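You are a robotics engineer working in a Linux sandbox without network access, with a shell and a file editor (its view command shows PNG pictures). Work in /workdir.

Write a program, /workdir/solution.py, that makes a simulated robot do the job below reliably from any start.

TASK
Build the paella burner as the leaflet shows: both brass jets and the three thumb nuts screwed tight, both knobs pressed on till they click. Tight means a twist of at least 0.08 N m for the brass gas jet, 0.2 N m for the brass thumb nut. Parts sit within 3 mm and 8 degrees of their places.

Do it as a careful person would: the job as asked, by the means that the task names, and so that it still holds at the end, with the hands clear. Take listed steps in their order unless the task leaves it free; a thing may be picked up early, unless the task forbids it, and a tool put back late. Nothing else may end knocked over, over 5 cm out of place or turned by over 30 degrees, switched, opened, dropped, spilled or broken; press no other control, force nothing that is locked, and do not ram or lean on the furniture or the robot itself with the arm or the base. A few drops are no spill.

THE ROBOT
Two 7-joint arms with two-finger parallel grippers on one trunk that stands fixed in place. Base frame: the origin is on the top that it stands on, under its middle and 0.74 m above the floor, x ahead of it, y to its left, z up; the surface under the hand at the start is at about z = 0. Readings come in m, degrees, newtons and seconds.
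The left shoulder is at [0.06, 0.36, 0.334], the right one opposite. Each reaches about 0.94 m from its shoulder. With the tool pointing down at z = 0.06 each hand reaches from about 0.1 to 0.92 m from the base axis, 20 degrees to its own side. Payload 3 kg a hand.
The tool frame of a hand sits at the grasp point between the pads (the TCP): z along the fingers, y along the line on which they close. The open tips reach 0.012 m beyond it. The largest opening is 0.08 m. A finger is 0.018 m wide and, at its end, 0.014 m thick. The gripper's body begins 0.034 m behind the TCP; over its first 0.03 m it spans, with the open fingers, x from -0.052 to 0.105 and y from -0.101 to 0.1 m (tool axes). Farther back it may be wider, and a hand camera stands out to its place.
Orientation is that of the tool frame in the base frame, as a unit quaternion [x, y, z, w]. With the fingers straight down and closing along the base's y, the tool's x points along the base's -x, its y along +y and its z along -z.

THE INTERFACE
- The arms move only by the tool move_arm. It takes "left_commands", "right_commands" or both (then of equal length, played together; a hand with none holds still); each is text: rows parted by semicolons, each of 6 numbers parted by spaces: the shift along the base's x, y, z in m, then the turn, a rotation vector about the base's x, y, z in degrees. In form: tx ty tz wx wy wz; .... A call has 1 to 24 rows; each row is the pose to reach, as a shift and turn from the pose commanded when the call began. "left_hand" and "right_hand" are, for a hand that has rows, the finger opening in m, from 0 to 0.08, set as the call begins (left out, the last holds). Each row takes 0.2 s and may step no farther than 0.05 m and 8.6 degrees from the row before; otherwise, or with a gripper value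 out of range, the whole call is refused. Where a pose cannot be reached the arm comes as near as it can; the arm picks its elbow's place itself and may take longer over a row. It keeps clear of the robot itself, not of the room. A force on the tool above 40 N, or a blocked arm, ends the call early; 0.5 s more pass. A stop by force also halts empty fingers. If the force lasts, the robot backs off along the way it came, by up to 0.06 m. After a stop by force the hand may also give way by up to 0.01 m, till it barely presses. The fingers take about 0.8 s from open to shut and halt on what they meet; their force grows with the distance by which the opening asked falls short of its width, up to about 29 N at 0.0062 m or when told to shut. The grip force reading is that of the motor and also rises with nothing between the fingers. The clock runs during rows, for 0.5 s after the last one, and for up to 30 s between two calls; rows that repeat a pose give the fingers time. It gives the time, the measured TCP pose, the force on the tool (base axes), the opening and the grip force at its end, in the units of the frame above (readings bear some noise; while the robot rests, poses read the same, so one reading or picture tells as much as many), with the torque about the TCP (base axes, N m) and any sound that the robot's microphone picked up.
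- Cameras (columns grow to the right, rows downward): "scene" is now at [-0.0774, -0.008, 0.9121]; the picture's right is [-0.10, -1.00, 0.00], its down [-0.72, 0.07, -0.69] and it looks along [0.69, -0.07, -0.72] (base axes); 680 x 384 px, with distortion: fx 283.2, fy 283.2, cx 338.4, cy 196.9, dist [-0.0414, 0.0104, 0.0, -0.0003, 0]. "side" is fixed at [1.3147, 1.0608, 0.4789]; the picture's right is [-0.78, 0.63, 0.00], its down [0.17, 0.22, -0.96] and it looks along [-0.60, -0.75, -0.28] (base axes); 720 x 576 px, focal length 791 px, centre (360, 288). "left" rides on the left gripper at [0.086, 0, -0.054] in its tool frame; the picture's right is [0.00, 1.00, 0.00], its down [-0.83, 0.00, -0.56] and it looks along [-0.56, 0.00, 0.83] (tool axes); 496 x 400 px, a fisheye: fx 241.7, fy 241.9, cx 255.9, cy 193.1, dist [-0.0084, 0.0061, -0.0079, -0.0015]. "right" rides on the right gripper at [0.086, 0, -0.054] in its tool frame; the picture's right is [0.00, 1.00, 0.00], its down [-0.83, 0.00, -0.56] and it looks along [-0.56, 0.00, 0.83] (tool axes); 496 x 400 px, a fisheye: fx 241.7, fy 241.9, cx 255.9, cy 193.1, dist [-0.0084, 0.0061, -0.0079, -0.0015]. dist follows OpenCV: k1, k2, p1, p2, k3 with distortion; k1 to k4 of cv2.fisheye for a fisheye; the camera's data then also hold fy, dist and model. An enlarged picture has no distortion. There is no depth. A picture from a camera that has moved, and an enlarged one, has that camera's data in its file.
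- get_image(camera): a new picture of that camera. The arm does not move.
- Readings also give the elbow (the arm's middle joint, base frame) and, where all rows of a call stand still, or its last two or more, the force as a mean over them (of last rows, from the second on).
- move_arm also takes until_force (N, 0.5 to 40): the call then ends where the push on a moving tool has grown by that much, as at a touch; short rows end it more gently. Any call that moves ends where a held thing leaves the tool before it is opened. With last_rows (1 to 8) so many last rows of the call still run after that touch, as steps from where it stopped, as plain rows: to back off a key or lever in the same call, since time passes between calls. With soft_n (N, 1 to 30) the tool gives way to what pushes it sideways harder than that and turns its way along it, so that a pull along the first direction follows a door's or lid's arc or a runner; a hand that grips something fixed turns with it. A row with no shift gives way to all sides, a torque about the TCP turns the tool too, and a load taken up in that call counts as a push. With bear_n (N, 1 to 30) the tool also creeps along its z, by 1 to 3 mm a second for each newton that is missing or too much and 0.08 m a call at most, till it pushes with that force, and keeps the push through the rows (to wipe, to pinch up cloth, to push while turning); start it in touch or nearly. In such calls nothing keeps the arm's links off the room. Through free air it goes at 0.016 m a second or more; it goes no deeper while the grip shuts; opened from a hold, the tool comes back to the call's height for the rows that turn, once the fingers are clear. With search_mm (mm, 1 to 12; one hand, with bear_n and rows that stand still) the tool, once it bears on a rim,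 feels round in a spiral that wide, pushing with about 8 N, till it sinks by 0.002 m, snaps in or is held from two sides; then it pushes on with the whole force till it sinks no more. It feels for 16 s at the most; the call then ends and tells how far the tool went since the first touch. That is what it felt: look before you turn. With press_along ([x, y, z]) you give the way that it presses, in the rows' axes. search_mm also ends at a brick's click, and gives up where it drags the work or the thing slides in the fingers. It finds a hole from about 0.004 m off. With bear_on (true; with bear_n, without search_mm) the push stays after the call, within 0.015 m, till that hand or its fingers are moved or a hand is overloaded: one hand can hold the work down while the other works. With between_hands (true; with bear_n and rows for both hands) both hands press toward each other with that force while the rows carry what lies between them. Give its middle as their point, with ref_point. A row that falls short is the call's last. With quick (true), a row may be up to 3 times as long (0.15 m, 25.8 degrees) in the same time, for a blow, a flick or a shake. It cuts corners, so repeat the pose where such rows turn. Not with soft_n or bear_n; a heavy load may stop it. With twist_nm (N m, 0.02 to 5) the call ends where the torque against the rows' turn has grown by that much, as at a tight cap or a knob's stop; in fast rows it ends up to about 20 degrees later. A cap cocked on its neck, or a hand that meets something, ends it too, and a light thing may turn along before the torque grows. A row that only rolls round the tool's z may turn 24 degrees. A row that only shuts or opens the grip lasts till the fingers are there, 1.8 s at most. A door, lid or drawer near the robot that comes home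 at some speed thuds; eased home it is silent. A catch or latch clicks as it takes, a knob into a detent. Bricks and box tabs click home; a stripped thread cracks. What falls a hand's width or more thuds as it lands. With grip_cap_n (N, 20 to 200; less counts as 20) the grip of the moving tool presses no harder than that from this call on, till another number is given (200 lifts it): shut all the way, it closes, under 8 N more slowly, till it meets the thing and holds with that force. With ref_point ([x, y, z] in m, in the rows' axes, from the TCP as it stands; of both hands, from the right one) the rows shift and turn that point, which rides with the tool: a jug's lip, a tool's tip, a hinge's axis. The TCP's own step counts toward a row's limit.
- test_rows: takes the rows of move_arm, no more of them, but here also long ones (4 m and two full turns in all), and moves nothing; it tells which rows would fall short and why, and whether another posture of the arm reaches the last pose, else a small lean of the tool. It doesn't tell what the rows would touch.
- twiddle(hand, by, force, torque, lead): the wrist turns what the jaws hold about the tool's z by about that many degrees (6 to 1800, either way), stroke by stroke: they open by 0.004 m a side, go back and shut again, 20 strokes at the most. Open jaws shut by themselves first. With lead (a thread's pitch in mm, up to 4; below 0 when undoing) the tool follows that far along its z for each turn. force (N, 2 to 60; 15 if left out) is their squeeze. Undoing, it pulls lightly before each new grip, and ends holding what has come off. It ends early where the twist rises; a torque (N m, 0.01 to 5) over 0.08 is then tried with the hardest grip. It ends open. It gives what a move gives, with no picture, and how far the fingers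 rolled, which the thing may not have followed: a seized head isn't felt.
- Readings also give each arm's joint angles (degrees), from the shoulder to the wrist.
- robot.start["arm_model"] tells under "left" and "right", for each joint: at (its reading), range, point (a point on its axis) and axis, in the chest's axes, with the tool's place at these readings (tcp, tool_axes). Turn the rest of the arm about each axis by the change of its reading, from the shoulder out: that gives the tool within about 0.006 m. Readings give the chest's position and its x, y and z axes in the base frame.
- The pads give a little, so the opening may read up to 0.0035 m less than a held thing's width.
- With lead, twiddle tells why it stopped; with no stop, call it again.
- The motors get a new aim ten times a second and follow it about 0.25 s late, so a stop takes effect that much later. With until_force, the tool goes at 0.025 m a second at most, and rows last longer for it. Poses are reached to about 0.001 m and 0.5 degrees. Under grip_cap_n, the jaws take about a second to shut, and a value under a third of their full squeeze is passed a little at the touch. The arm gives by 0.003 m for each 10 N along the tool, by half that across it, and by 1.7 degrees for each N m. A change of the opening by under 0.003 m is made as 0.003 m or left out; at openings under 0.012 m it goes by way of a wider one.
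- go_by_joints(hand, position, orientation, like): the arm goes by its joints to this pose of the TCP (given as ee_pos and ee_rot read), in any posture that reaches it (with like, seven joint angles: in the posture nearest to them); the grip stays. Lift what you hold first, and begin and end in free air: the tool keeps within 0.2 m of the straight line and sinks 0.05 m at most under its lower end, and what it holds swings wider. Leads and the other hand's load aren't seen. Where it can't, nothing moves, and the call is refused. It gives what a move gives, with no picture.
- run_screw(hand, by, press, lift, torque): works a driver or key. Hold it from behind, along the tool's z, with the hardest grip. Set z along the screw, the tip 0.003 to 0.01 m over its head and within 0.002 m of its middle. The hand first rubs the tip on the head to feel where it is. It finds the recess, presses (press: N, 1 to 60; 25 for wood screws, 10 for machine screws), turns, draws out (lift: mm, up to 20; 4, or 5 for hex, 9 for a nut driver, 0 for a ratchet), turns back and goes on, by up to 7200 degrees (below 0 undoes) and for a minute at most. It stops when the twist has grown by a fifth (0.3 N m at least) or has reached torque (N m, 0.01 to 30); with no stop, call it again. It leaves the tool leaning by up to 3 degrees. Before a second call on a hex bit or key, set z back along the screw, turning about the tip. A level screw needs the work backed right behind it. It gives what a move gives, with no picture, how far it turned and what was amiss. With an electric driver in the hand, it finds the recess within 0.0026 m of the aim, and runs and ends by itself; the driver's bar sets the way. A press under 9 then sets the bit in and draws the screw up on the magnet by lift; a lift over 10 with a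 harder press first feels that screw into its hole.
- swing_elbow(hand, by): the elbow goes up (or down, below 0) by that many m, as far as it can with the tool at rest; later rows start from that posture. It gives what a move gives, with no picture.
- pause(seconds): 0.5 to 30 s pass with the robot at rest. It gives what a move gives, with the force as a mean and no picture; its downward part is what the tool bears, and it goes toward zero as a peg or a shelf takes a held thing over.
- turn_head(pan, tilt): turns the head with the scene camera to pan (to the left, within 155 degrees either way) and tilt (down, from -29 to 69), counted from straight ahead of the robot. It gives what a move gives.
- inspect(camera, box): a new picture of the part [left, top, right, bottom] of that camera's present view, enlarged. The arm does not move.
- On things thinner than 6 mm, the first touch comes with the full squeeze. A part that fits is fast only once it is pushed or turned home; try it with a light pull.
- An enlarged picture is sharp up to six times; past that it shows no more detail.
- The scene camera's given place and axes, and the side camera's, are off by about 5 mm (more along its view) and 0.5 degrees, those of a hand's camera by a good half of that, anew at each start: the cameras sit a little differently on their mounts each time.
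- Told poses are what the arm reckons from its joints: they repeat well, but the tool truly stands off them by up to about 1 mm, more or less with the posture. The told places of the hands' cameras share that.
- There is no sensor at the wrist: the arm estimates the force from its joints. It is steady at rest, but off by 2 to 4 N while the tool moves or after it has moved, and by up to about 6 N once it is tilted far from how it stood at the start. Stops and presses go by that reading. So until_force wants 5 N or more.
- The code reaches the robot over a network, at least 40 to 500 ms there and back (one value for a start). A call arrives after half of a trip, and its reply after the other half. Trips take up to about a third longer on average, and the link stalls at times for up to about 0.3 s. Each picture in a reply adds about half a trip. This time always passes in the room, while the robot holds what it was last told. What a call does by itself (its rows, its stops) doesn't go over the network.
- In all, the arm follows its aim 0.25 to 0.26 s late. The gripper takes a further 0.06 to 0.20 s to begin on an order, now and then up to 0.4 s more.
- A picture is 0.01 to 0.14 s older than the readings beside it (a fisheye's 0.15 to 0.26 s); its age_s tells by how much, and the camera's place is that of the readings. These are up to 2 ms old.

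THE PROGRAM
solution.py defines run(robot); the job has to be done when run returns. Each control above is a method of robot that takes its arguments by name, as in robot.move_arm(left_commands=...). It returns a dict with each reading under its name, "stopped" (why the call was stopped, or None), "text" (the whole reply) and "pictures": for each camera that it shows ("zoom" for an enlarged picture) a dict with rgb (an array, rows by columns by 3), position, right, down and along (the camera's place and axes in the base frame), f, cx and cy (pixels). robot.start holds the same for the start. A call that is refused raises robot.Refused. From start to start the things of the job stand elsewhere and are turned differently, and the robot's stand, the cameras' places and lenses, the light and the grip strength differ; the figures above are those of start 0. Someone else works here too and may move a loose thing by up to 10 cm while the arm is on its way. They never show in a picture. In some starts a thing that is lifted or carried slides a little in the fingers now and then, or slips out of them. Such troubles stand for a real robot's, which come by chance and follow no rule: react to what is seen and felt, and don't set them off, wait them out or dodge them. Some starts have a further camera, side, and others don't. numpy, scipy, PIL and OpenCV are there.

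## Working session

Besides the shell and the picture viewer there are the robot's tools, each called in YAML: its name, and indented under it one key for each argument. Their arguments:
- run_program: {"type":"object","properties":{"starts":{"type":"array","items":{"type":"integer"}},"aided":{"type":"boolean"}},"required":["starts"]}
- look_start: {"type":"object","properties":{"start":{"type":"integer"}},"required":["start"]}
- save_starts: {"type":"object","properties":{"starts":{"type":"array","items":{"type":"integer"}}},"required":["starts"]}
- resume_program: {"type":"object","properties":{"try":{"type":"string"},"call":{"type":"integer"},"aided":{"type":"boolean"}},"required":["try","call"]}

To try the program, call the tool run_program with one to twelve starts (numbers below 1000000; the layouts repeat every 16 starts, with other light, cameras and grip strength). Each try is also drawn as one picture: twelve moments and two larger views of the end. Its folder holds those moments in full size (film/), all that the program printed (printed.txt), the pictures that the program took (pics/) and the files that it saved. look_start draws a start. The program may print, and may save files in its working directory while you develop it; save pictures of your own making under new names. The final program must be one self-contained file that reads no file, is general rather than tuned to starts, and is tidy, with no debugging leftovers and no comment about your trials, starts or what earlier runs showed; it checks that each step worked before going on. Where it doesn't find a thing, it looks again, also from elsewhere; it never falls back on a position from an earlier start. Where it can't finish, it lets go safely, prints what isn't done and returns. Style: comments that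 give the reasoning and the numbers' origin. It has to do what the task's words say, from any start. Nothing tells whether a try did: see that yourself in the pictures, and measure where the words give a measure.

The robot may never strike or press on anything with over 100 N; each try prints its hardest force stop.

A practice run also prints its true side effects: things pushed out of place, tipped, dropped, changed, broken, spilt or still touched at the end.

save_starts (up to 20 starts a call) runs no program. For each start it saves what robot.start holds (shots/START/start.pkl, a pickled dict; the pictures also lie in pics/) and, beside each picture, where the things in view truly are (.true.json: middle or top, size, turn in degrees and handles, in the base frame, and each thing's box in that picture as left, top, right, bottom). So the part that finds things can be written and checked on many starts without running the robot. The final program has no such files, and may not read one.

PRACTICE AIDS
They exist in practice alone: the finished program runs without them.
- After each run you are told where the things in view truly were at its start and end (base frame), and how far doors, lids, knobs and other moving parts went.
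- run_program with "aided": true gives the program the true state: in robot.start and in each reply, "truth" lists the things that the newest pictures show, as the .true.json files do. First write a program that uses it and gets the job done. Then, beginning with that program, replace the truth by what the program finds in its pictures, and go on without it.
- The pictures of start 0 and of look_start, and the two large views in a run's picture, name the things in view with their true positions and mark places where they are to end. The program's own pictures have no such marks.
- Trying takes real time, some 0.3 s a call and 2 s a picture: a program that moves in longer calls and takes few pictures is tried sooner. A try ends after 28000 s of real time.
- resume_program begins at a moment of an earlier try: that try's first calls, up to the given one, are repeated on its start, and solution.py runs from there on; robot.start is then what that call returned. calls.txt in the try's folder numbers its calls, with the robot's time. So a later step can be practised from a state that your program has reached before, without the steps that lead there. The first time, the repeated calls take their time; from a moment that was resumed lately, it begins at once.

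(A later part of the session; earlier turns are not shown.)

View /workdir/runs/002_start1/pics/000_side.png

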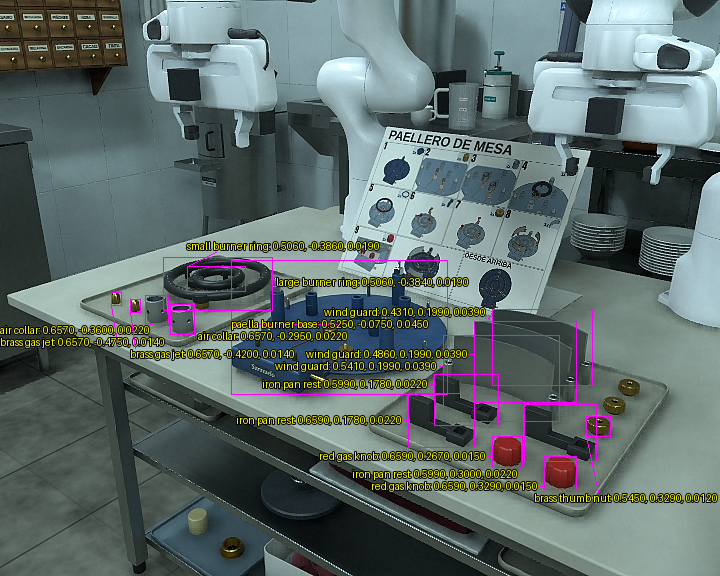

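View /workdir/runs/002_start1/pics/000_scene.png

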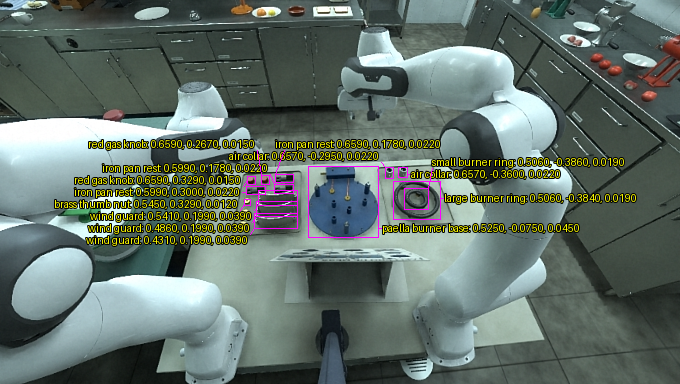

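```bash
cd /workdir; python3 -c "
import json,glob,pickle
for s in range(16):
    th={}
    for f in glob.glob(f'shots/{s}/pics/*.true.json'):
        for t in json.load(open(f))['things']:
            th[(t['name'],tuple(t['centre']))]=t
    d=pickle.load(open(f'shots/{s}/start.pkl','rb'))
    print('== start',s,d['left_ee_pos'],d['right_ee_pos'],d['head pan, tilt'],list(d['pictures']), d['chest position'])
    for k in sorted(th): 
        t=th[k]; print('   ',t['name'],t['centre'],t['size'],t['yaw'],t['tilt'])
" | head -330
```

```text
== start 0 [0.5083, 0.3574, 0.2525] [0.609, -0.0219, 0.2897] [-5.5, 46.0] ['scene', 'right', 'left', 'side'] [-0.0001, -0.0001, 0.3339]
    air collar [0.657, -0.26, 0.022] [0.033, 0.033, 0.037] 90.0 0
    air collar [0.657, -0.195, 0.022] [0.033, 0.033, 0.037] 90.0 0
    brass gas jet [0.657, -0.375, 0.014] [0.015, 0.015, 0.02] 90.0 0
    brass gas jet [0.657, -0.32, 0.014] [0.015, 0.015, 0.02] 90.0 0
    brass thumb nut [0.524, 0.437, 0.012] [0.024, 0.023, 0.015] 89.0 0
    iron pan rest [0.575, 0.285, 0.022] [0.082, 0.024, 0.036] 89.0 0
    iron pan rest [0.577, 0.407, 0.022] [0.082, 0.024, 0.036] 89.0 0
    iron pan rest [0.635, 0.284, 0.022] [0.082, 0.024, 0.036] 89.0 0
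    large burner ring [0.506, -0.284, 0.019] [0.2, 0.191, 0.03] 30.0 0
    paella burner base [0.536, 0.034, 0.045] [0.292, 0.346, 0.089] 90.0 0
    red gas knob [0.637, 0.373, 0.015] [0.032, 0.032, 0.021] 89.0 0
    red gas knob [0.638, 0.435, 0.015] [0.032, 0.032, 0.021] 89.0 0
    small burner ring [0.506, -0.286, 0.019] [0.104, 0.098, 0.03] -30.0 0
    wind guard [0.407, 0.309, 0.039] [0.161, 0.03, 0.07] 89.0 0
    wind guard [0.462, 0.308, 0.039] [0.161, 0.03, 0.07] 89.0 0
    wind guard [0.517, 0.307, 0.039] [0.161, 0.03, 0.07] 89.0 0
== start 1 [0.4624, 0.2766, 0.2997] [0.6763, -0.1631, 0.326] [-4.0, 54.4] ['scene', 'right', 'left', 'side'] [0.0, 0.0, 0.3341]
    air collar [0.657, -0.36, 0.022] [0.033, 0.033, 0.037] 90.0 0
    air collar [0.657, -0.295, 0.022] [0.033, 0.033, 0.037] 90.0 0
    brass gas jet [0.657, -0.475, 0.014] [0.015, 0.015, 0.02] 90.0 0
    brass gas jet [0.657, -0.42, 0.014] [0.015, 0.015, 0.02] 90.0 0
    brass thumb nut [0.545, 0.329, 0.012] [0.024, 0.023, 0.015] 90.0 0
    iron pan rest [0.599, 0.178, 0.022] [0.082, 0.024, 0.036] 90.0 0
    iron pan rest [0.599, 0.3, 0.022] [0.082, 0.024, 0.036] 90.0 0
    iron pan rest [0.659, 0.178, 0.022] [0.082, 0.024, 0.036] 90.0 0
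    large burner ring [0.506, -0.384, 0.019] [0.2, 0.191, 0.03] 30.0 0
    paella burner base [0.525, -0.075, 0.045] [0.292, 0.346, 0.089] 90.0 0
    red gas knob [0.659, 0.267, 0.015] [0.032, 0.032, 0.021] 90.0 0
    red gas knob [0.659, 0.329, 0.015] [0.032, 0.032, 0.021] 90.0 0
    small burner ring [0.506, -0.386, 0.019] [0.104, 0.098, 0.03] -30.0 0
    wind guard [0.431, 0.199, 0.039] [0.161, 0.03, 0.07] 90.0 0
    wind guard [0.486, 0.199, 0.039] [0.161, 0.03, 0.07] 90.0 0
    wind guard [0.541, 0.199, 0.039] [0.161, 0.03, 0.07] 90.0 0
== start 2 [0.4463, 0.3401, 0.352] [0.5713, -0.1128, 0.2599] [6.9, 56.4] ['scene', 'right', 'left', 'side'] [-0.0002, -0.0, 0.3341]
    air collar [0.657, -0.26, 0.022] [0.033, 0.033, 0.037] 90.0 0
    air collar [0.657, -0.195, 0.022] [0.033, 0.033, 0.037] 90.0 0
    brass gas jet [0.657, -0.375, 0.014] [0.015, 0.015, 0.02] 90.0 0
    brass gas jet [0.657, -0.32, 0.014] [0.015, 0.015, 0.02] 90.0 0
    brass thumb nut [0.543, 0.427, 0.012] [0.024, 0.023, 0.015] 90.0 0
    iron pan rest [0.597, 0.276, 0.022] [0.082, 0.024, 0.036] 90.0 0
    iron pan rest [0.597, 0.398, 0.022] [0.082, 0.024, 0.036] 90.0 0
    iron pan rest [0.657, 0.276, 0.022] [0.082, 0.024, 0.036] 90.0 0
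    large burner ring [0.506, -0.284, 0.019] [0.2, 0.191, 0.03] 30.0 0
    paella burner base [0.561, 0.027, 0.045] [0.292, 0.346, 0.089] 90.0 0
    red gas knob [0.657, 0.365, 0.015] [0.032, 0.032, 0.021] 90.0 0
    red gas knob [0.657, 0.427, 0.015] [0.032, 0.032, 0.021] 90.0 0
    small burner ring [0.506, -0.286, 0.019] [0.104, 0.098, 0.03] -30.0 0
    wind guard [0.429, 0.297, 0.039] [0.161, 0.03, 0.07] 90.0 0
    wind guard [0.484, 0.297, 0.039] [0.161, 0.03, 0.07] 90.0 0
    wind guard [0.539, 0.297, 0.039] [0.161, 0.03, 0.07] 90.0 0
== start 3 [0.5023, 0.2966, 0.2757] [0.5975, -0.1752, 0.3175] [-3.9, 54.1] ['scene', 'right', 'left', 'side'] [-0.0001, -0.0001, 0.3341]
    air collar [0.657, -0.36, 0.022] [0.033, 0.033, 0.037] 90.0 0
    air collar [0.657, -0.295, 0.022] [0.033, 0.033, 0.037] 90.0 0
    brass gas jet [0.657, -0.475, 0.014] [0.015, 0.015, 0.02] 90.0 0
    brass gas jet [0.657, -0.42, 0.014] [0.015, 0.015, 0.02] 90.0 0
    brass thumb nut [0.543, 0.327, 0.012] [0.024, 0.023, 0.015] 90.0 0
    iron pan rest [0.597, 0.176, 0.022] [0.082, 0.024, 0.036] 90.0 0
    iron pan rest [0.597, 0.298, 0.022] [0.082, 0.024, 0.036] 90.0 0
    iron pan rest [0.657, 0.176, 0.022] [0.082, 0.024, 0.036] 90.0 0
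    large burner ring [0.506, -0.384, 0.019] [0.2, 0.191, 0.03] 30.0 0
    paella burner base [0.548, -0.074, 0.045] [0.292, 0.346, 0.089] 90.0 0
    red gas knob [0.657, 0.265, 0.015] [0.032, 0.032, 0.021] 90.0 0
    red gas knob [0.657, 0.327, 0.015] [0.032, 0.032, 0.021] 90.0 0
    small burner ring [0.506, -0.386, 0.019] [0.104, 0.098, 0.03] -30.0 0
    wind guard [0.429, 0.197, 0.039] [0.161, 0.03, 0.07] 90.0 0
    wind guard [0.484, 0.197, 0.039] [0.161, 0.03, 0.07] 90.0 0
    wind guard [0.539, 0.197, 0.039] [0.161, 0.03, 0.07] 90.0 0
== start 4 [0.514, 0.2808, 0.3372] [0.5822, -0.1371, 0.2738] [-0.7, 56.0] ['scene', 'right', 'left', 'side'] [0.0001, 0.0, 0.334]
    air collar [0.657, -0.36, 0.022] [0.033, 0.033, 0.037] 90.0 0
    air collar [0.657, -0.295, 0.022] [0.033, 0.033, 0.037] 90.0 0
    brass gas jet [0.657, -0.475, 0.014] [0.015, 0.015, 0.02] 90.0 0
    brass gas jet [0.657, -0.42, 0.014] [0.015, 0.015, 0.02] 90.0 0
    brass thumb nut [0.517, 0.332, 0.012] [0.024, 0.023, 0.015] 91.0 0
    iron pan rest [0.571, 0.304, 0.022] [0.082, 0.024, 0.036] 91.0 0
    iron pan rest [0.573, 0.182, 0.022] [0.082, 0.024, 0.036] 91.0 0
    iron pan rest [0.633, 0.182, 0.022] [0.082, 0.024, 0.036] 91.0 0
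    large burner ring [0.506, -0.384, 0.019] [0.2, 0.191, 0.03] 30.0 0
    paella burner base [0.535, -0.07, 0.045] [0.292, 0.346, 0.089] 90.0 0
    red gas knob [0.631, 0.333, 0.015] [0.032, 0.032, 0.021] 91.0 0
    red gas knob [0.632, 0.271, 0.015] [0.032, 0.032, 0.021] 91.0 0
    small burner ring [0.506, -0.386, 0.019] [0.104, 0.098, 0.03] -30.0 0
    wind guard [0.404, 0.201, 0.039] [0.161, 0.03, 0.07] 91.0 0
    wind guard [0.459, 0.201, 0.039] [0.161, 0.03, 0.07] 91.0 0
    wind guard [0.514, 0.202, 0.039] [0.161, 0.03, 0.07] 91.0 0
== start 5 [0.5418, 0.3075, 0.2963] [0.64, -0.1967, 0.2709] [-8.4, 54.8] ['scene', 'right', 'left', 'side'] [-0.0004, -0.0001, 0.334]
    air collar [0.657, -0.36, 0.022] [0.033, 0.033, 0.037] 90.0 0
    air collar [0.657, -0.295, 0.022] [0.033, 0.033, 0.037] 90.0 0
    brass gas jet [0.657, -0.475, 0.014] [0.015, 0.015, 0.02] 90.0 0
    brass gas jet [0.657, -0.42, 0.014] [0.015, 0.015, 0.02] 90.0 0
    brass thumb nut [0.533, 0.339, 0.012] [0.024, 0.023, 0.015] 91.0 0
    iron pan rest [0.588, 0.311, 0.022] [0.082, 0.024, 0.036] 91.0 0
    iron pan rest [0.59, 0.189, 0.022] [0.082, 0.024, 0.036] 91.0 0
    iron pan rest [0.65, 0.19, 0.022] [0.082, 0.024, 0.036] 91.0 0
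    large burner ring [0.506, -0.384, 0.019] [0.2, 0.191, 0.03] 30.0 0
    paella burner base [0.542, -0.075, 0.045] [0.292, 0.346, 0.089] 93.0 0
    red gas knob [0.647, 0.341, 0.015] [0.032, 0.032, 0.021] 91.0 0
    red gas knob [0.648, 0.279, 0.015] [0.032, 0.032, 0.021] 91.0 0
    small burner ring [0.506, -0.386, 0.019] [0.104, 0.098, 0.03] -30.0 0
    wind guard [0.422, 0.207, 0.039] [0.161, 0.03, 0.07] 91.0 0
    wind guard [0.477, 0.208, 0.039] [0.161, 0.03, 0.07] 91.0 0
    wind guard [0.532, 0.209, 0.039] [0.161, 0.03, 0.07] 91.0 0
== start 6 [0.4901, 0.2999, 0.3045] [0.4982, -0.2077, 0.259] [-13.8, 56.4] ['scene', 'right', 'left', 'side'] [-0.0002, -0.0, 0.334]
    air collar [0.657, -0.36, 0.022] [0.033, 0.033, 0.037] 90.0 0
    air collar [0.657, -0.295, 0.022] [0.033, 0.033, 0.037] 90.0 0
    brass gas jet [0.657, -0.475, 0.014] [0.015, 0.015, 0.02] 90.0 0
    brass gas jet [0.657, -0.42, 0.014] [0.015, 0.015, 0.02] 90.0 0
    brass thumb nut [0.542, 0.341, 0.012] [0.024, 0.023, 0.015] 94.0 0
    iron pan rest [0.598, 0.316, 0.022] [0.082, 0.024, 0.036] 94.0 0
    iron pan rest [0.606, 0.194, 0.022] [0.082, 0.024, 0.036] 94.0 0
    iron pan rest [0.666, 0.198, 0.022] [0.082, 0.024, 0.036] 94.0 0
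    large burner ring [0.506, -0.384, 0.019] [0.2, 0.191, 0.03] 30.0 0
    paella burner base [0.54, -0.076, 0.045] [0.292, 0.346, 0.089] 92.0 0
    red gas knob [0.656, 0.349, 0.015] [0.032, 0.032, 0.021] 94.0 0
    red gas knob [0.66, 0.287, 0.015] [0.032, 0.032, 0.021] 94.0 0
    small burner ring [0.506, -0.386, 0.019] [0.104, 0.098, 0.03] -30.0 0
    wind guard [0.437, 0.204, 0.039] [0.161, 0.03, 0.07] 94.0 0
    wind guard [0.492, 0.208, 0.039] [0.161, 0.03, 0.07] 94.0 0
    wind guard [0.547, 0.211, 0.039] [0.161, 0.03, 0.07] 94.0 0
== start 7 [0.5009, 0.4475, 0.2837] [0.5141, -0.0259, 0.303] [5.4, 56.6] ['scene', 'right', 'left', 'side'] [-0.0001, -0.0002, 0.3338]
    air collar [0.657, -0.26, 0.022] [0.033, 0.033, 0.037] 90.0 0
    air collar [0.657, -0.195, 0.022] [0.033, 0.033, 0.037] 90.0 0
    brass gas jet [0.657, -0.375, 0.014] [0.015, 0.015, 0.02] 90.0 0
    brass gas jet [0.657, -0.32, 0.014] [0.015, 0.015, 0.02] 90.0 0
    brass thumb nut [0.532, 0.445, 0.012] [0.024, 0.023, 0.015] 96.0 0
    iron pan rest [0.589, 0.421, 0.022] [0.082, 0.024, 0.036] 96.0 0
    iron pan rest [0.601, 0.3, 0.022] [0.082, 0.024, 0.036] 96.0 0
    iron pan rest [0.66, 0.306, 0.022] [0.082, 0.024, 0.036] 96.0 0
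    large burner ring [0.506, -0.284, 0.019] [0.2, 0.191, 0.03] 30.0 0
    paella burner base [0.518, 0.035, 0.045] [0.292, 0.346, 0.089] 90.0 0
    red gas knob [0.646, 0.456, 0.015] [0.032, 0.032, 0.021] 96.0 0
    red gas knob [0.652, 0.394, 0.015] [0.032, 0.032, 0.021] 96.0 0
    small burner ring [0.506, -0.286, 0.019] [0.104, 0.098, 0.03] -30.0 0
    wind guard [0.431, 0.304, 0.039] [0.161, 0.03, 0.07] 96.0 0
    wind guard [0.486, 0.31, 0.039] [0.161, 0.03, 0.07] 96.0 0
    wind guard [0.541, 0.315, 0.039] [0.161, 0.03, 0.07] 96.0 0
== start 8 [0.5617, 0.252, 0.3279] [0.623, -0.2018, 0.26] [-1.3, 55.1] ['scene', 'right', 'left', 'side'] [0.0, -0.0, 0.3341]
    air collar [0.657, -0.36, 0.022] [0.033, 0.033, 0.037] 90.0 0
    air collar [0.657, -0.295, 0.022] [0.033, 0.033, 0.037] 90.0 0
    brass gas jet [0.657, -0.475, 0.014] [0.015, 0.015, 0.02] 90.0 0
    brass gas jet [0.657, -0.42, 0.014] [0.015, 0.015, 0.02] 90.0 0
    brass thumb nut [0.529, 0.328, 0.012] [0.024, 0.023, 0.015] 89.0 0
    iron pan rest [0.581, 0.176, 0.022] [0.082, 0.024, 0.036] 89.0 0
    iron pan rest [0.583, 0.298, 0.022] [0.082, 0.024, 0.036] 89.0 0
    iron pan rest [0.641, 0.176, 0.022] [0.082, 0.024, 0.036] 89.0 0
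    large burner ring [0.506, -0.384, 0.019] [0.2, 0.191, 0.03] 30.0 0
    paella burner base [0.559, -0.084, 0.045] [0.292, 0.346, 0.089] 91.0 0
    red gas knob [0.642, 0.265, 0.015] [0.032, 0.032, 0.021] 89.0 0
    red gas knob [0.643, 0.327, 0.015] [0.032, 0.032, 0.021] 89.0 0
    small burner ring [0.506, -0.386, 0.019] [0.104, 0.098, 0.03] -30.0 0
    wind guard [0.413, 0.2, 0.039] [0.161, 0.03, 0.07] 89.0 0
    wind guard [0.468, 0.199, 0.039] [0.161, 0.03, 0.07] 89.0 0
    wind guard [0.523, 0.198, 0.039] [0.161, 0.03, 0.07] 89.0 0
== start 9 [0.462, 0.253, 0.3163] [0.4988, -0.1312, 0.3514] [-7.1, 54.8] ['scene', 'right', 'left', 'side'] [-0.0001, -0.0001, 0.334]
    air collar [0.657, -0.36, 0.022] [0.033, 0.033, 0.037] 90.0 0
    air collar [0.657, -0.295, 0.022] [0.033, 0.033, 0.037] 90.0 0
    brass gas jet [0.657, -0.475, 0.014] [0.015, 0.015, 0.02] 90.0 0
    brass gas jet [0.657, -0.42, 0.014] [0.015, 0.015, 0.02] 90.0 0
    brass thumb nut [0.53, 0.35, 0.012] [0.024, 0.023, 0.015] 96.0 0
    iron pan rest [0.587, 0.327, 0.022] [0.082, 0.024, 0.036] 96.0 0
    iron pan rest [0.599, 0.205, 0.022] [0.082, 0.024, 0.036] 96.0 0
    iron pan rest [0.659, 0.211, 0.022] [0.082, 0.024, 0.036] 96.0 0
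    large burner ring [0.506, -0.384, 0.019] [0.2, 0.191, 0.03] 30.0 0
    paella burner base [0.54, -0.076, 0.045] [0.292, 0.346, 0.089] 91.0 0
    red gas knob [0.644, 0.362, 0.015] [0.032, 0.032, 0.021] 96.0 0
    red gas knob [0.65, 0.3, 0.015] [0.032, 0.032, 0.021] 96.0 0
    small burner ring [0.506, -0.386, 0.019] [0.104, 0.098, 0.03] -30.0 0
    wind guard [0.429, 0.21, 0.039] [0.161, 0.03, 0.07] 96.0 0
    wind guard [0.484, 0.215, 0.039] [0.161, 0.03, 0.07] 96.0 0
    wind guard [0.539, 0.22, 0.039] [0.161, 0.03, 0.07] 96.0 0
== start 10 [0.4696, 0.2729, 0.3428] [0.4848, -0.1947, 0.2792] [-8.8, 54.3] ['scene', 'right', 'left', 'side'] [-0.0, 0.0001, 0.3338]
    air collar [0.657, -0.36, 0.022] [0.033, 0.033, 0.037] 90.0 0
    air collar [0.657, -0.295, 0.022] [0.033, 0.033, 0.037] 90.0 0
    brass gas jet [0.657, -0.475, 0.014] [0.015, 0.015, 0.02] 90.0 0
    brass gas jet [0.657, -0.42, 0.014] [0.015, 0.015, 0.02] 90.0 0
    brass thumb nut [0.542, 0.331, 0.012] [0.024, 0.023, 0.015] 92.0 0
    iron pan rest [0.597, 0.304, 0.022] [0.082, 0.024, 0.036] 92.0 0
    iron pan rest [0.6, 0.182, 0.022] [0.082, 0.024, 0.036] 92.0 0
    iron pan rest [0.66, 0.183, 0.022] [0.082, 0.024, 0.036] 92.0 0
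    large burner ring [0.506, -0.383, 0.019] [0.2, 0.191, 0.03] 30.0 0
    paella burner base [0.543, -0.078, 0.045] [0.292, 0.346, 0.089] 89.0 0
    red gas knob [0.656, 0.334, 0.015] [0.032, 0.032, 0.021] 92.0 0
    red gas knob [0.657, 0.272, 0.015] [0.032, 0.032, 0.021] 92.0 0
    small burner ring [0.506, -0.386, 0.019] [0.104, 0.098, 0.03] -30.0 0
    wind guard [0.431, 0.198, 0.039] [0.161, 0.03, 0.07] 92.0 0
    wind guard [0.486, 0.2, 0.039] [0.161, 0.03, 0.07] 92.0 0
    wind guard [0.541, 0.201, 0.039] [0.161, 0.03, 0.07] 92.0 0
== start 11 [0.4901, 0.2886, 0.2956] [0.6553, -0.2112, 0.2923] [-3.3, 55.2] ['scene', 'right', 'left', 'side'] [0.0, -0.0, 0.3339]
    air collar [0.657, -0.36, 0.022] [0.033, 0.033, 0.037] 90.0 0
    air collar [0.657, -0.295, 0.022] [0.033, 0.033, 0.037] 90.0 0
    brass gas jet [0.657, -0.475, 0.014] [0.015, 0.015, 0.02] 90.0 0
    brass gas jet [0.657, -0.42, 0.014] [0.015, 0.015, 0.02] 90.0 0
    brass thumb nut [0.519, 0.337, 0.012] [0.024, 0.023, 0.015] 92.0 0
    iron pan rest [0.575, 0.31, 0.022] [0.082, 0.024, 0.036] 92.0 0
    iron pan rest [0.58, 0.188, 0.022] [0.082, 0.024, 0.036] 92.0 0
    iron pan rest [0.64, 0.19, 0.022] [0.082, 0.024, 0.036] 92.0 0
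    large burner ring [0.506, -0.384, 0.019] [0.2, 0.191, 0.03] 30.0 0
    paella burner base [0.525, -0.075, 0.045] [0.292, 0.346, 0.089] 90.0 0
    red gas knob [0.633, 0.341, 0.015] [0.032, 0.032, 0.021] 92.0 0
    red gas knob [0.636, 0.279, 0.015] [0.032, 0.032, 0.021] 92.0 0
    small burner ring [0.506, -0.386, 0.019] [0.104, 0.098, 0.03] -30.0 0
    wind guard [0.411, 0.202, 0.039] [0.161, 0.03, 0.07] 92.0 0
    wind guard [0.466, 0.204, 0.039] [0.161, 0.03, 0.07] 92.0 0
    wind guard [0.521, 0.206, 0.039] [0.161, 0.03, 0.07] 92.0 0
== start 12 [0.4912, 0.2466, 0.2746] [0.5213, -0.2057, 0.2565] [-13.3, 54.0] ['scene', 'right', 'left', 'side'] [-0.0, -0.0003, 0.334]
    air collar [0.657, -0.41, 0.022] [0.033, 0.033, 0.037] 90.0 0
    air collar [0.657, -0.345, 0.022] [0.033, 0.033, 0.037] 90.0 0
    brass gas jet [0.657, -0.525, 0.014] [0.015, 0.015, 0.02] 90.0 0
    brass gas jet [0.657, -0.47, 0.014] [0.015, 0.015, 0.02] 90.0 0
    brass thumb nut [0.54, 0.292, 0.012] [0.024, 0.023, 0.015] 92.0 0
    iron pan rest [0.595, 0.265, 0.022] [0.082, 0.024, 0.036] 92.0 0
    iron pan rest [0.6, 0.143, 0.022] [0.082, 0.024, 0.036] 92.0 0
    iron pan rest [0.66, 0.146, 0.022] [0.082, 0.024, 0.036] 92.0 0
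    large burner ring [0.506, -0.433, 0.019] [0.2, 0.191, 0.03] 30.0 0
    paella burner base [0.534, -0.129, 0.045] [0.292, 0.346, 0.089] 91.0 0
    red gas knob [0.654, 0.297, 0.015] [0.032, 0.032, 0.021] 92.0 0
    red gas knob [0.656, 0.235, 0.015] [0.032, 0.032, 0.021] 92.0 0
    small burner ring [0.506, -0.436, 0.019] [0.104, 0.098, 0.03] -30.0 0
    wind guard [0.431, 0.157, 0.039] [0.161, 0.03, 0.07] 92.0 0
    wind guard [0.486, 0.16, 0.039] [0.161, 0.03, 0.07] 92.0 0
    wind guard [0.541, 0.162, 0.039] [0.161, 0.03, 0.07] 92.0 0
== start 13 [0.4743, 0.3903, 0.3238] [0.6392, -0.1279, 0.3332] [2.0, 55.0] ['scene', 'right', 'left', 'side'] [0.0, -0.0001, 0.3339]
    air collar [0.657, -0.26, 0.022] [0.033, 0.033, 0.037] 90.0 0
    air collar [0.657, -0.195, 0.022] [0.033, 0.033, 0.037] 90.0 0
    brass gas jet [0.657, -0.375, 0.014] [0.015, 0.015, 0.02] 90.0 0
    brass gas jet [0.657, -0.32, 0.014] [0.015, 0.015, 0.02] 90.0 0
    brass thumb nut [0.543, 0.427, 0.012] [0.024, 0.023, 0.015] 90.0 0
    iron pan rest [0.597, 0.276, 0.022] [0.082, 0.024, 0.036] 90.0 0
    iron pan rest [0.597, 0.398, 0.022] [0.082, 0.024, 0.036] 90.0 0
    iron pan rest [0.657, 0.276, 0.022] [0.082, 0.024, 0.036] 90.0 0
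    large burner ring [0.506, -0.284, 0.019] [0.2, 0.191, 0.03] 30.0 0
    paella burner base [0.521, 0.024, 0.045] [0.292, 0.346, 0.089] 88.0 0
    red gas knob [0.657, 0.365, 0.015] [0.032, 0.032, 0.021] 90.0 0
    red gas knob [0.657, 0.427, 0.015] [0.032, 0.032, 0.021] 90.0 0
    small burner ring [0.506, -0.286, 0.019] [0.104, 0.098, 0.03] -30.0 0
    wind guard [0.429, 0.297, 0.039] [0.161, 0.03, 0.07] 90.0 0
    wind guard [0.484, 0.297, 0.039] [0.161, 0.03, 0.07] 90.0 0
    wind guard [0.539, 0.297, 0.039] [0.161, 0.03, 0.07] 90.0 0
== start 14 [0.5213, 0.3439, 0.2825] [0.5021, -0.2097, 0.3202] [2.0, 56.6] ['scene', 'right', 'left', 'side'] [0.0001, -0.0001, 0.334]
    air collar [0.657, -0.36, 0.022] [0.033, 0.033, 0.037] 90.0 0
    air collar [0.657, -0.295, 0.022] [0.033, 0.033, 0.037] 90.0 0
    brass gas jet [0.657, -0.475, 0.014] [0.015, 0.015, 0.02] 90.0 0
    brass gas jet [0.657, -0.42, 0.014] [0.015, 0.015, 0.02] 90.0 0
    brass thumb nut [0.519, 0.345, 0.012] [0.024, 0.023, 0.015] 93.0 0
    iron pan rest [0.574, 0.319, 0.022] [0.082, 0.024, 0.036] 93.0 0
    iron pan rest [0.581, 0.197, 0.022] [0.082, 0.024, 0.036] 93.0 0
    iron pan rest [0.641, 0.2, 0.022] [0.082, 0.024, 0.036] 93.0 0
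    large burner ring [0.506, -0.384, 0.019] [0.2, 0.191, 0.03] 30.0 0
    paella burner base [0.529, -0.077, 0.045] [0.292, 0.346, 0.089] 92.0 0
    red gas knob [0.633, 0.351, 0.015] [0.032, 0.032, 0.021] 93.0 0
    red gas knob [0.636, 0.289, 0.015] [0.032, 0.032, 0.021] 93.0 0
    small burner ring [0.506, -0.386, 0.019] [0.104, 0.098, 0.03] -30.0 0
    wind guard [0.412, 0.208, 0.039] [0.161, 0.03, 0.07] 93.0 0
    wind guard [0.467, 0.212, 0.039] [0.161, 0.03, 0.07] 93.0 0
    wind guard [0.522, 0.215, 0.039] [0.161, 0.03, 0.07] 93.0 0
== start 15 [0.5752, 0.3768, 0.3132] [0.5445, -0.2033, 0.3372] [-10.9, 53.8] ['scene', 'right', 'left', 'side'] [-0.0, 0.0, 0.3339]
    air collar [0.657, -0.36, 0.022] [0.033, 0.033, 0.037] 90.0 0
    air collar [0.657, -0.295, 0.022] [0.033, 0.033, 0.037] 90.0 0
    brass gas jet [0.657, -0.475, 0.014] [0.015, 0.015, 0.02] 90.0 0
    brass gas jet [0.657, -0.42, 0.014] [0.015, 0.015, 0.02] 90.0 0
    brass thumb nut [0.533, 0.344, 0.012] [0.024, 0.023, 0.015] 91.0 0
    iron pan rest [0.588, 0.316, 0.022] [0.082, 0.024, 0.036] 91.0 0
    iron pan rest [0.589, 0.194, 0.022] [0.082, 0.024, 0.036] 91.0 0
    iron pan rest [0.649, 0.195, 0.022] [0.082, 0.024, 0.036] 91.0 0
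    large burner ring [0.506, -0.383, 0.019] [0.2, 0.191, 0.03] 30.0 0
    paella burner base [0.554, -0.078, 0.045] [0.292, 0.346, 0.089] 89.0 0
    red gas knob [0.647, 0.346, 0.015] [0.032, 0.032, 0.021] 91.0 0
    red gas knob [0.648, 0.284, 0.015] [0.032, 0.032, 0.021] 91.0 0
    small burner ring [0.506, -0.386, 0.019] [0.104, 0.098, 0.03] -30.0 0
    wind guard [0.421, 0.213, 0.039] [0.161, 0.03, 0.07] 91.0 0
    wind guard [0.476, 0.213, 0.039] [0.161, 0.03, 0.07] 91.0 0
    wind guard [0.531, 0.214, 0.039] [0.161, 0.03, 0.07] 91.0 0
```

```bash
cd /workdir; cat > solution.py <<'EOF'
import numpy as np
from PIL import Image
def run(robot):
    n=[0]
    def z(cam,box,name):
        r=robot.inspect(camera=cam,box=box)
        p=r['pictures']['zoom']
        print(name,p['rgb'].shape,{k:v for k,v in p.items() if k!='rgb'})
        Image.fromarray(p['rgb']).save(name+'.png')
    z('side',[330,120,600,330],'leaf_all')
    z('side',[350,130,480,230],'leaf_a')
    z('side',[460,130,590,230],'leaf_b')
    z('side',[335,200,465,300],'leaf_c')
    z('side',[445,200,575,300],'leaf_d')
    z('side',[225,250,455,400],'base')
    z('side',[80,245,290,350],'tray1')
    z('side',[390,300,670,520],'tray2')
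EOF
```

```text
(no output)
```

run_program:
  starts: [1]

```text
start 1: the program ran to its end; ended at 5 s after 8 calls; force stops 0; side effects: none; picture: runs/003_start1/film.png
truly, at the start (base frame, m): paella burner base middle [0.525, -0.075, 0.045], turned 90.0 degrees; air collar middle [0.657, -0.36, 0.022], turned 90.0 degrees; small burner ring middle [0.506, -0.386, 0.019], turned -30.0 degrees; air collar middle [0.657, -0.295, 0.022], turned 90.0 degrees; large burner ring middle [0.506, -0.384, 0.019], turned 30.0 degrees; iron pan rest middle [0.599, 0.178, 0.022], turned 90.0 degrees; wind guard middle [0.541, 0.199, 0.039], turned 90.0 degrees; iron pan rest middle [0.599, 0.3, 0.022], turned 90.0 degrees; wind guard middle [0.486, 0.199, 0.039], turned 90.0 degrees; iron pan rest middle [0.659, 0.178, 0.022], turned 90.0 degrees; wind guard middle [0.431, 0.199, 0.039], turned 90.0 degrees; brass gas jet middle [0.657, -0.475, 0.014], turned 90.0 degrees; red gas knob middle [0.659, 0.267, 0.015], turned 90.0 degrees; brass gas jet middle [0.657, -0.42, 0.014], turned 90.0 degrees; red gas knob middle [0.659, 0.329, 0.015], turned 90.0 degrees; brass thumb nut middle [0.545, 0.329, 0.012], turned 90.0 degrees
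truly, at the end (base frame, m): paella burner base middle [0.525, -0.075, 0.045], turned 90.0 degrees; air collar middle [0.657, -0.36, 0.022], turned 90.0 degrees; small burner ring middle [0.506, -0.386, 0.019], turned -30.0 degrees; air collar middle [0.657, -0.295, 0.022], turned 90.0 degrees; large burner ring middle [0.506, -0.384, 0.019], turned 30.0 degrees; iron pan rest middle [0.599, 0.178, 0.022], turned 90.0 degrees; wind guard middle [0.541, 0.199, 0.039], turned 90.0 degrees; iron pan rest middle [0.599, 0.3, 0.022], turned 90.0 degrees; wind guard middle [0.486, 0.199, 0.039], turned 90.0 degrees; iron pan rest middle [0.659, 0.178, 0.022], turned 90.0 degrees; wind guard middle [0.431, 0.199, 0.039], turned 90.0 degrees; brass gas jet middle [0.657, -0.475, 0.014], turned 90.0 degrees; red gas knob middle [0.659, 0.267, 0.015], turned 90.0 degrees; brass gas jet middle [0.657, -0.42, 0.014], turned 90.0 degrees; red gas knob middle [0.659, 0.329, 0.015], turned 90.0 degrees; brass thumb nut middle [0.545, 0.329, 0.012], turned 90.0 degrees
leaf_all (576, 720, 3) {'position': array([1.2694, 0.5236, 0.4608]), 'right': array([-0.6123,  0.7906,  0.    ]), 'down': array([ 0.291 ,  0.2254, -0.9298]), 'along': array([-0.7351, -0.5693, -0.3681]), 'f': 1816.5, 'cx': 80.0, 'cy': 456.0, 'age_s': 0.033}
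leaf_a (576, 720, 3) {'position': array([1.2694, 0.5236, 0.4608]), 'right': array([-0.6123,  0.7906,  0.    ]), 'down': array([ 0.291 ,  0.2254, -0.9298]), 'along': array([-0.7351, -0.5693, -0.3681]), 'f': 3772.8, 'cx': 55.4, 'cy': 886.2, 'age_s': 0.049}
leaf_b (576, 720, 3) {'position': array([1.2694, 0.5236, 0.4608]), 'right': array([-0.6123,  0.7906,  0.    ]), 'down': array([ 0.291 ,  0.2254, -0.9298]), 'along': array([-0.7351, -0.5693, -0.3681]), 'f': 3772.8, 'cx': -553.8, 'cy': 886.2, 'age_s': 0.051}
leaf_c (576, 720, 3) {'position': array([1.2694, 0.5236, 0.4608]), 'right': array([-0.6123,  0.7906,  0.    ]), 'down': array([ 0.291 ,  0.2254, -0.9298]), 'along': array([-0.7351, -0.5693, -0.3681]), 'f': 3772.8, 'cx': 138.5, 'cy': 498.5, 'age_s': 0.03}
leaf_d (576, 720, 3) {'position': array([1.2694, 0.5236, 0.4608]), 'right': array([-0.6123,  0.7906,  0.    ]), 'down': array([ 0.291 ,  0.2254, -0.9298]), 'along': array([-0.7351, -0.5693, -0.3681]), 'f': 3772.8, 'cx': -470.8, 'cy': 498.5, 'age_s': 0.033}
base (576, 720, 3) {'position': array([1.2694, 0.5236, 0.4608]), 'right': array([-0.6123,  0.7906,  0.    ]), 'down': array([ 0.291 ,  0.2254, -0.9298]), 'along': array([-0.7351, -0.5693, -0.3681]), 'f': 2132.4, 'cx': 422.6, 'cy': 172.2, 'age_s': 0.045}
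tray1 (576, 720, 3) {'position': array([1.2694, 0.5236, 0.4608]), 'right': array([-0.6123,  0.7906,  0.    ]), 'down': array([ 0.291 ,  0.2254, -0.9298]), 'along': array([-0.7351, -0.5693, -0.3681]), 'f': 2335.5, 'cx': 960.0, 'cy': 255.4, 'age_s': 0.048}
tray2 (576, 720, 3) {'position': array([1.2694, 0.5236, 0.4608]), 'right': array([-0.6123,  0.7906,  0.    ]), 'down': array([ 0.291 ,  0.2254, -0.9298]), 'along': array([-0.7351, -0.5693, -0.3681]), 'f': 1751.6, 'cx': -77.1, 'cy': -25.7, 'age_s': 0.053}
```

```bash
cd /workdir; ls -R runs/003_start1 | head -60; ls
```

```text
runs/003_start1:
base.png
calls.txt
film
film.png
leaf_a.png
leaf_all.png
leaf_b.png
leaf_c.png
leaf_d.png
pics
printed.txt
solution.py
tray1.png
tray2.png

runs/003_start1/film:
00_0s.png
01_0s.png
02_0s.png
03_5s.png
04_5s.png
05_5s.png
06_5s.png
07_5s.png
08_5s.png
09_5s.png
10_5s.png
11_5s.png

runs/003_start1/pics:
000_left.json
000_left.png
000_right.json
000_right.png
000_scene.json
000_scene.png
000_side.json
000_side.png
001_zoom.json
001_zoom.png
002_zoom.json
002_zoom.png
003_zoom.json
003_zoom.png
004_zoom.json
004_zoom.png
005_zoom.json
005_zoom.png
006_zoom.json
006_zoom.png
007_zoom.json
007_zoom.png
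008_zoom.json
008_zoom.png
pics
runs
shots
solution.py
start0
```

View /workdir/runs/003_start1/leaf_all.png

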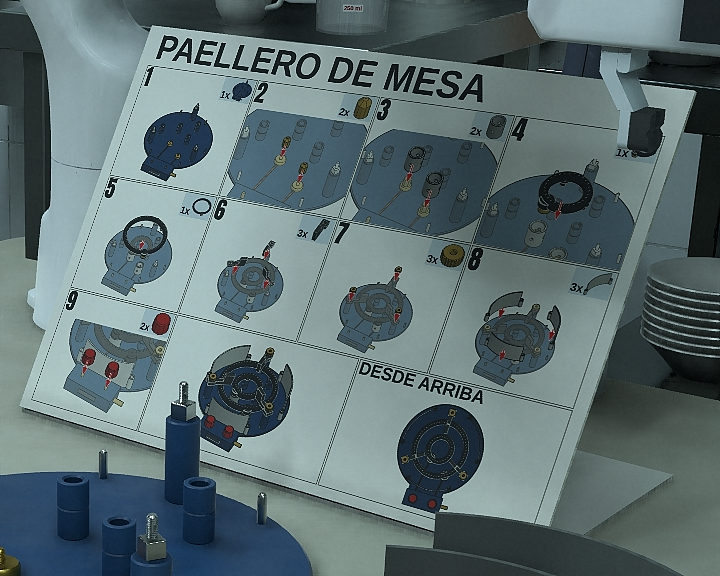

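View /workdir/runs/003_start1/leaf_a.png

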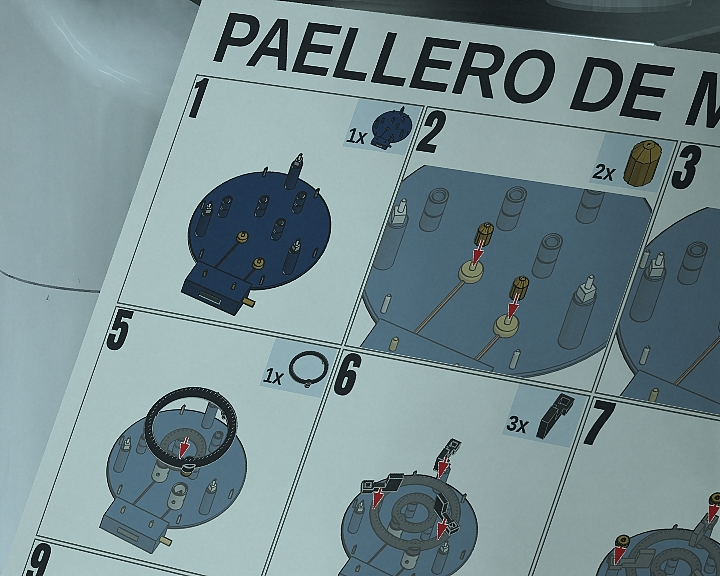

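View /workdir/runs/003_start1/base.png

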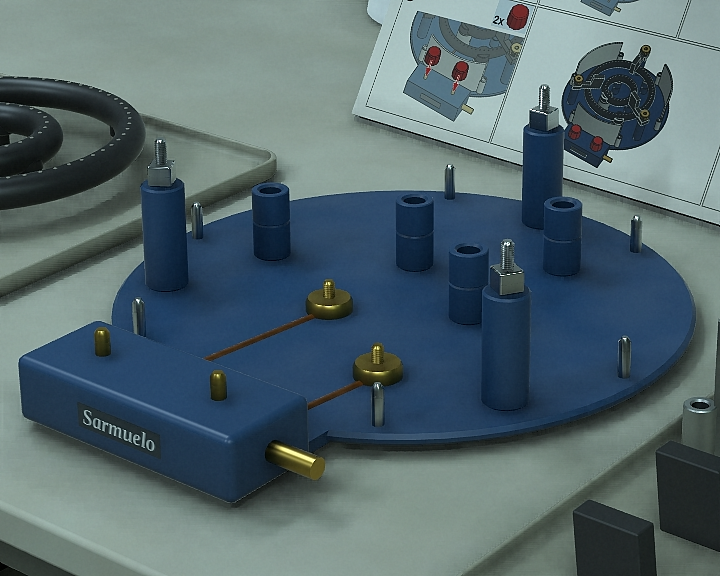

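View /workdir/runs/003_start1/tray1.png

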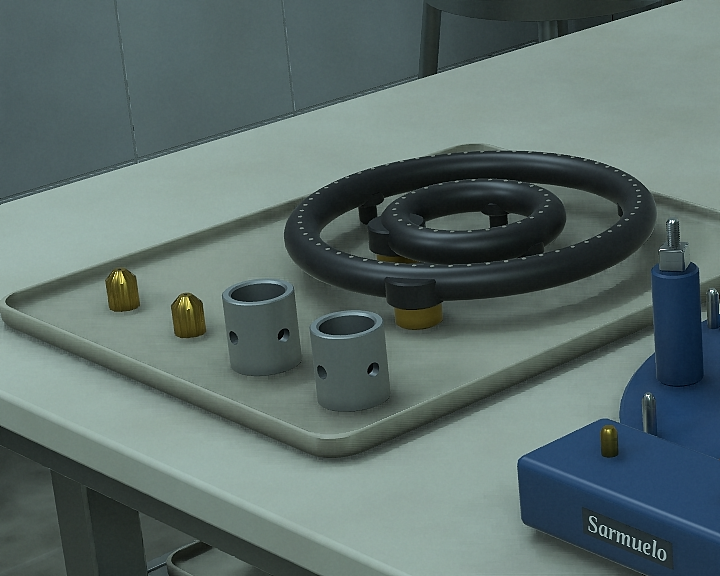

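View /workdir/runs/003_start1/tray2.png

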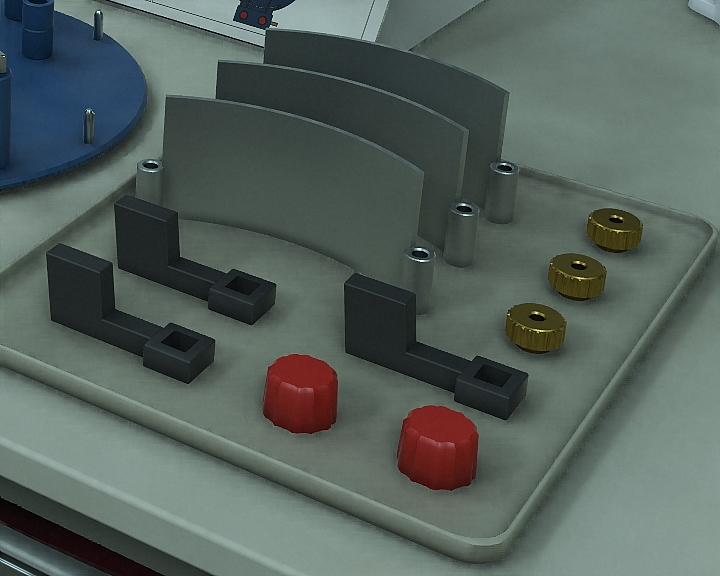

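```bash
cd /workdir; cat > solution.py <<'EOF'
import numpy as np
from PIL import Image
def run(robot):
    def z(cam,box,name):
        r=robot.inspect(camera=cam,box=box)
        p=r['pictures']['zoom']
        Image.fromarray(p['rgb']).save(name+'.png')
    # leaflet panels in the coordinates of leaf_all (scale 2.667, origin 330,117)
    P={'p2':(295,150),'p3':(425,165),'p4':(565,190),'p5':(140,240),'p6':(255,265),'p7':(385,295),'p8':(530,325),'p9':(110,365),'p10':(245,395),'p11':(445,450)}
    for k,(u,v) in P.items():
        cu,cv=330+u/2.667,117+v/2.667
        z('side',[int(cu-35),int(cv-28),int(cu+35),int(cv+28)],k)
EOF
```

```text
(no output)
```

run_program:
  starts: [1]

```text
start 1: the program ran to its end; ended at 6 s after 10 calls; force stops 0; side effects: none; picture: runs/004_start1/film.png
truly, at the start (base frame, m): paella burner base middle [0.525, -0.075, 0.045], turned 90.0 degrees; air collar middle [0.657, -0.36, 0.022], turned 90.0 degrees; small burner ring middle [0.506, -0.386, 0.019], turned -30.0 degrees; air collar middle [0.657, -0.295, 0.022], turned 90.0 degrees; large burner ring middle [0.506, -0.384, 0.019], turned 30.0 degrees; iron pan rest middle [0.599, 0.178, 0.022], turned 90.0 degrees; wind guard middle [0.541, 0.199, 0.039], turned 90.0 degrees; iron pan rest middle [0.599, 0.3, 0.022], turned 90.0 degrees; wind guard middle [0.486, 0.199, 0.039], turned 90.0 degrees; iron pan rest middle [0.659, 0.178, 0.022], turned 90.0 degrees; wind guard middle [0.431, 0.199, 0.039], turned 90.0 degrees; brass gas jet middle [0.657, -0.475, 0.014], turned 90.0 degrees; red gas knob middle [0.659, 0.267, 0.015], turned 90.0 degrees; brass gas jet middle [0.657, -0.42, 0.014], turned 90.0 degrees; red gas knob middle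 [0.659, 0.329, 0.015], turned 90.0 degrees; brass thumb nut middle [0.545, 0.329, 0.012], turned 90.0 degrees
truly, at the end (base frame, m): paella burner base middle [0.525, -0.075, 0.045], turned 90.0 degrees; air collar middle [0.657, -0.36, 0.022], turned 90.0 degrees; small burner ring middle [0.506, -0.386, 0.019], turned -30.0 degrees; air collar middle [0.657, -0.295, 0.022], turned 90.0 degrees; large burner ring middle [0.506, -0.384, 0.019], turned 30.0 degrees; iron pan rest middle [0.599, 0.178, 0.022], turned 90.0 degrees; wind guard middle [0.541, 0.199, 0.039], turned 90.0 degrees; iron pan rest middle [0.599, 0.3, 0.022], turned 90.0 degrees; wind guard middle [0.486, 0.199, 0.039], turned 90.0 degrees; iron pan rest middle [0.659, 0.178, 0.022], turned 90.0 degrees; wind guard middle [0.431, 0.199, 0.039], turned 90.0 degrees; brass gas jet middle [0.657, -0.475, 0.014], turned 90.0 degrees; red gas knob middle [0.659, 0.267, 0.015], turned 90.0 degrees; brass gas jet middle [0.657, -0.42, 0.014], turned 90.0 degrees; red gas knob middle [0.659, 0.329, 0.015], turned 90.0 degrees; brass thumb nut middle [0.545, 0.329, 0.012], turned 90.0 degrees
```

```bash
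cd /workdir/runs/004_start1; python3 -c "
from PIL import Image
def m(names,out):
    W=Image.new('RGB',(1440,576*((len(names)+1)//2)))
    for i,n in enumerate(names): W.paste(Image.open(n+'.png'),((i%2)*720,(i//2)*576))
    W.save(out)
m(['p3','p4','p5','p6'],'m1.png'); m(['p8','p9','p10','p11'],'m2.png')
"
```

```text
(no output)
```

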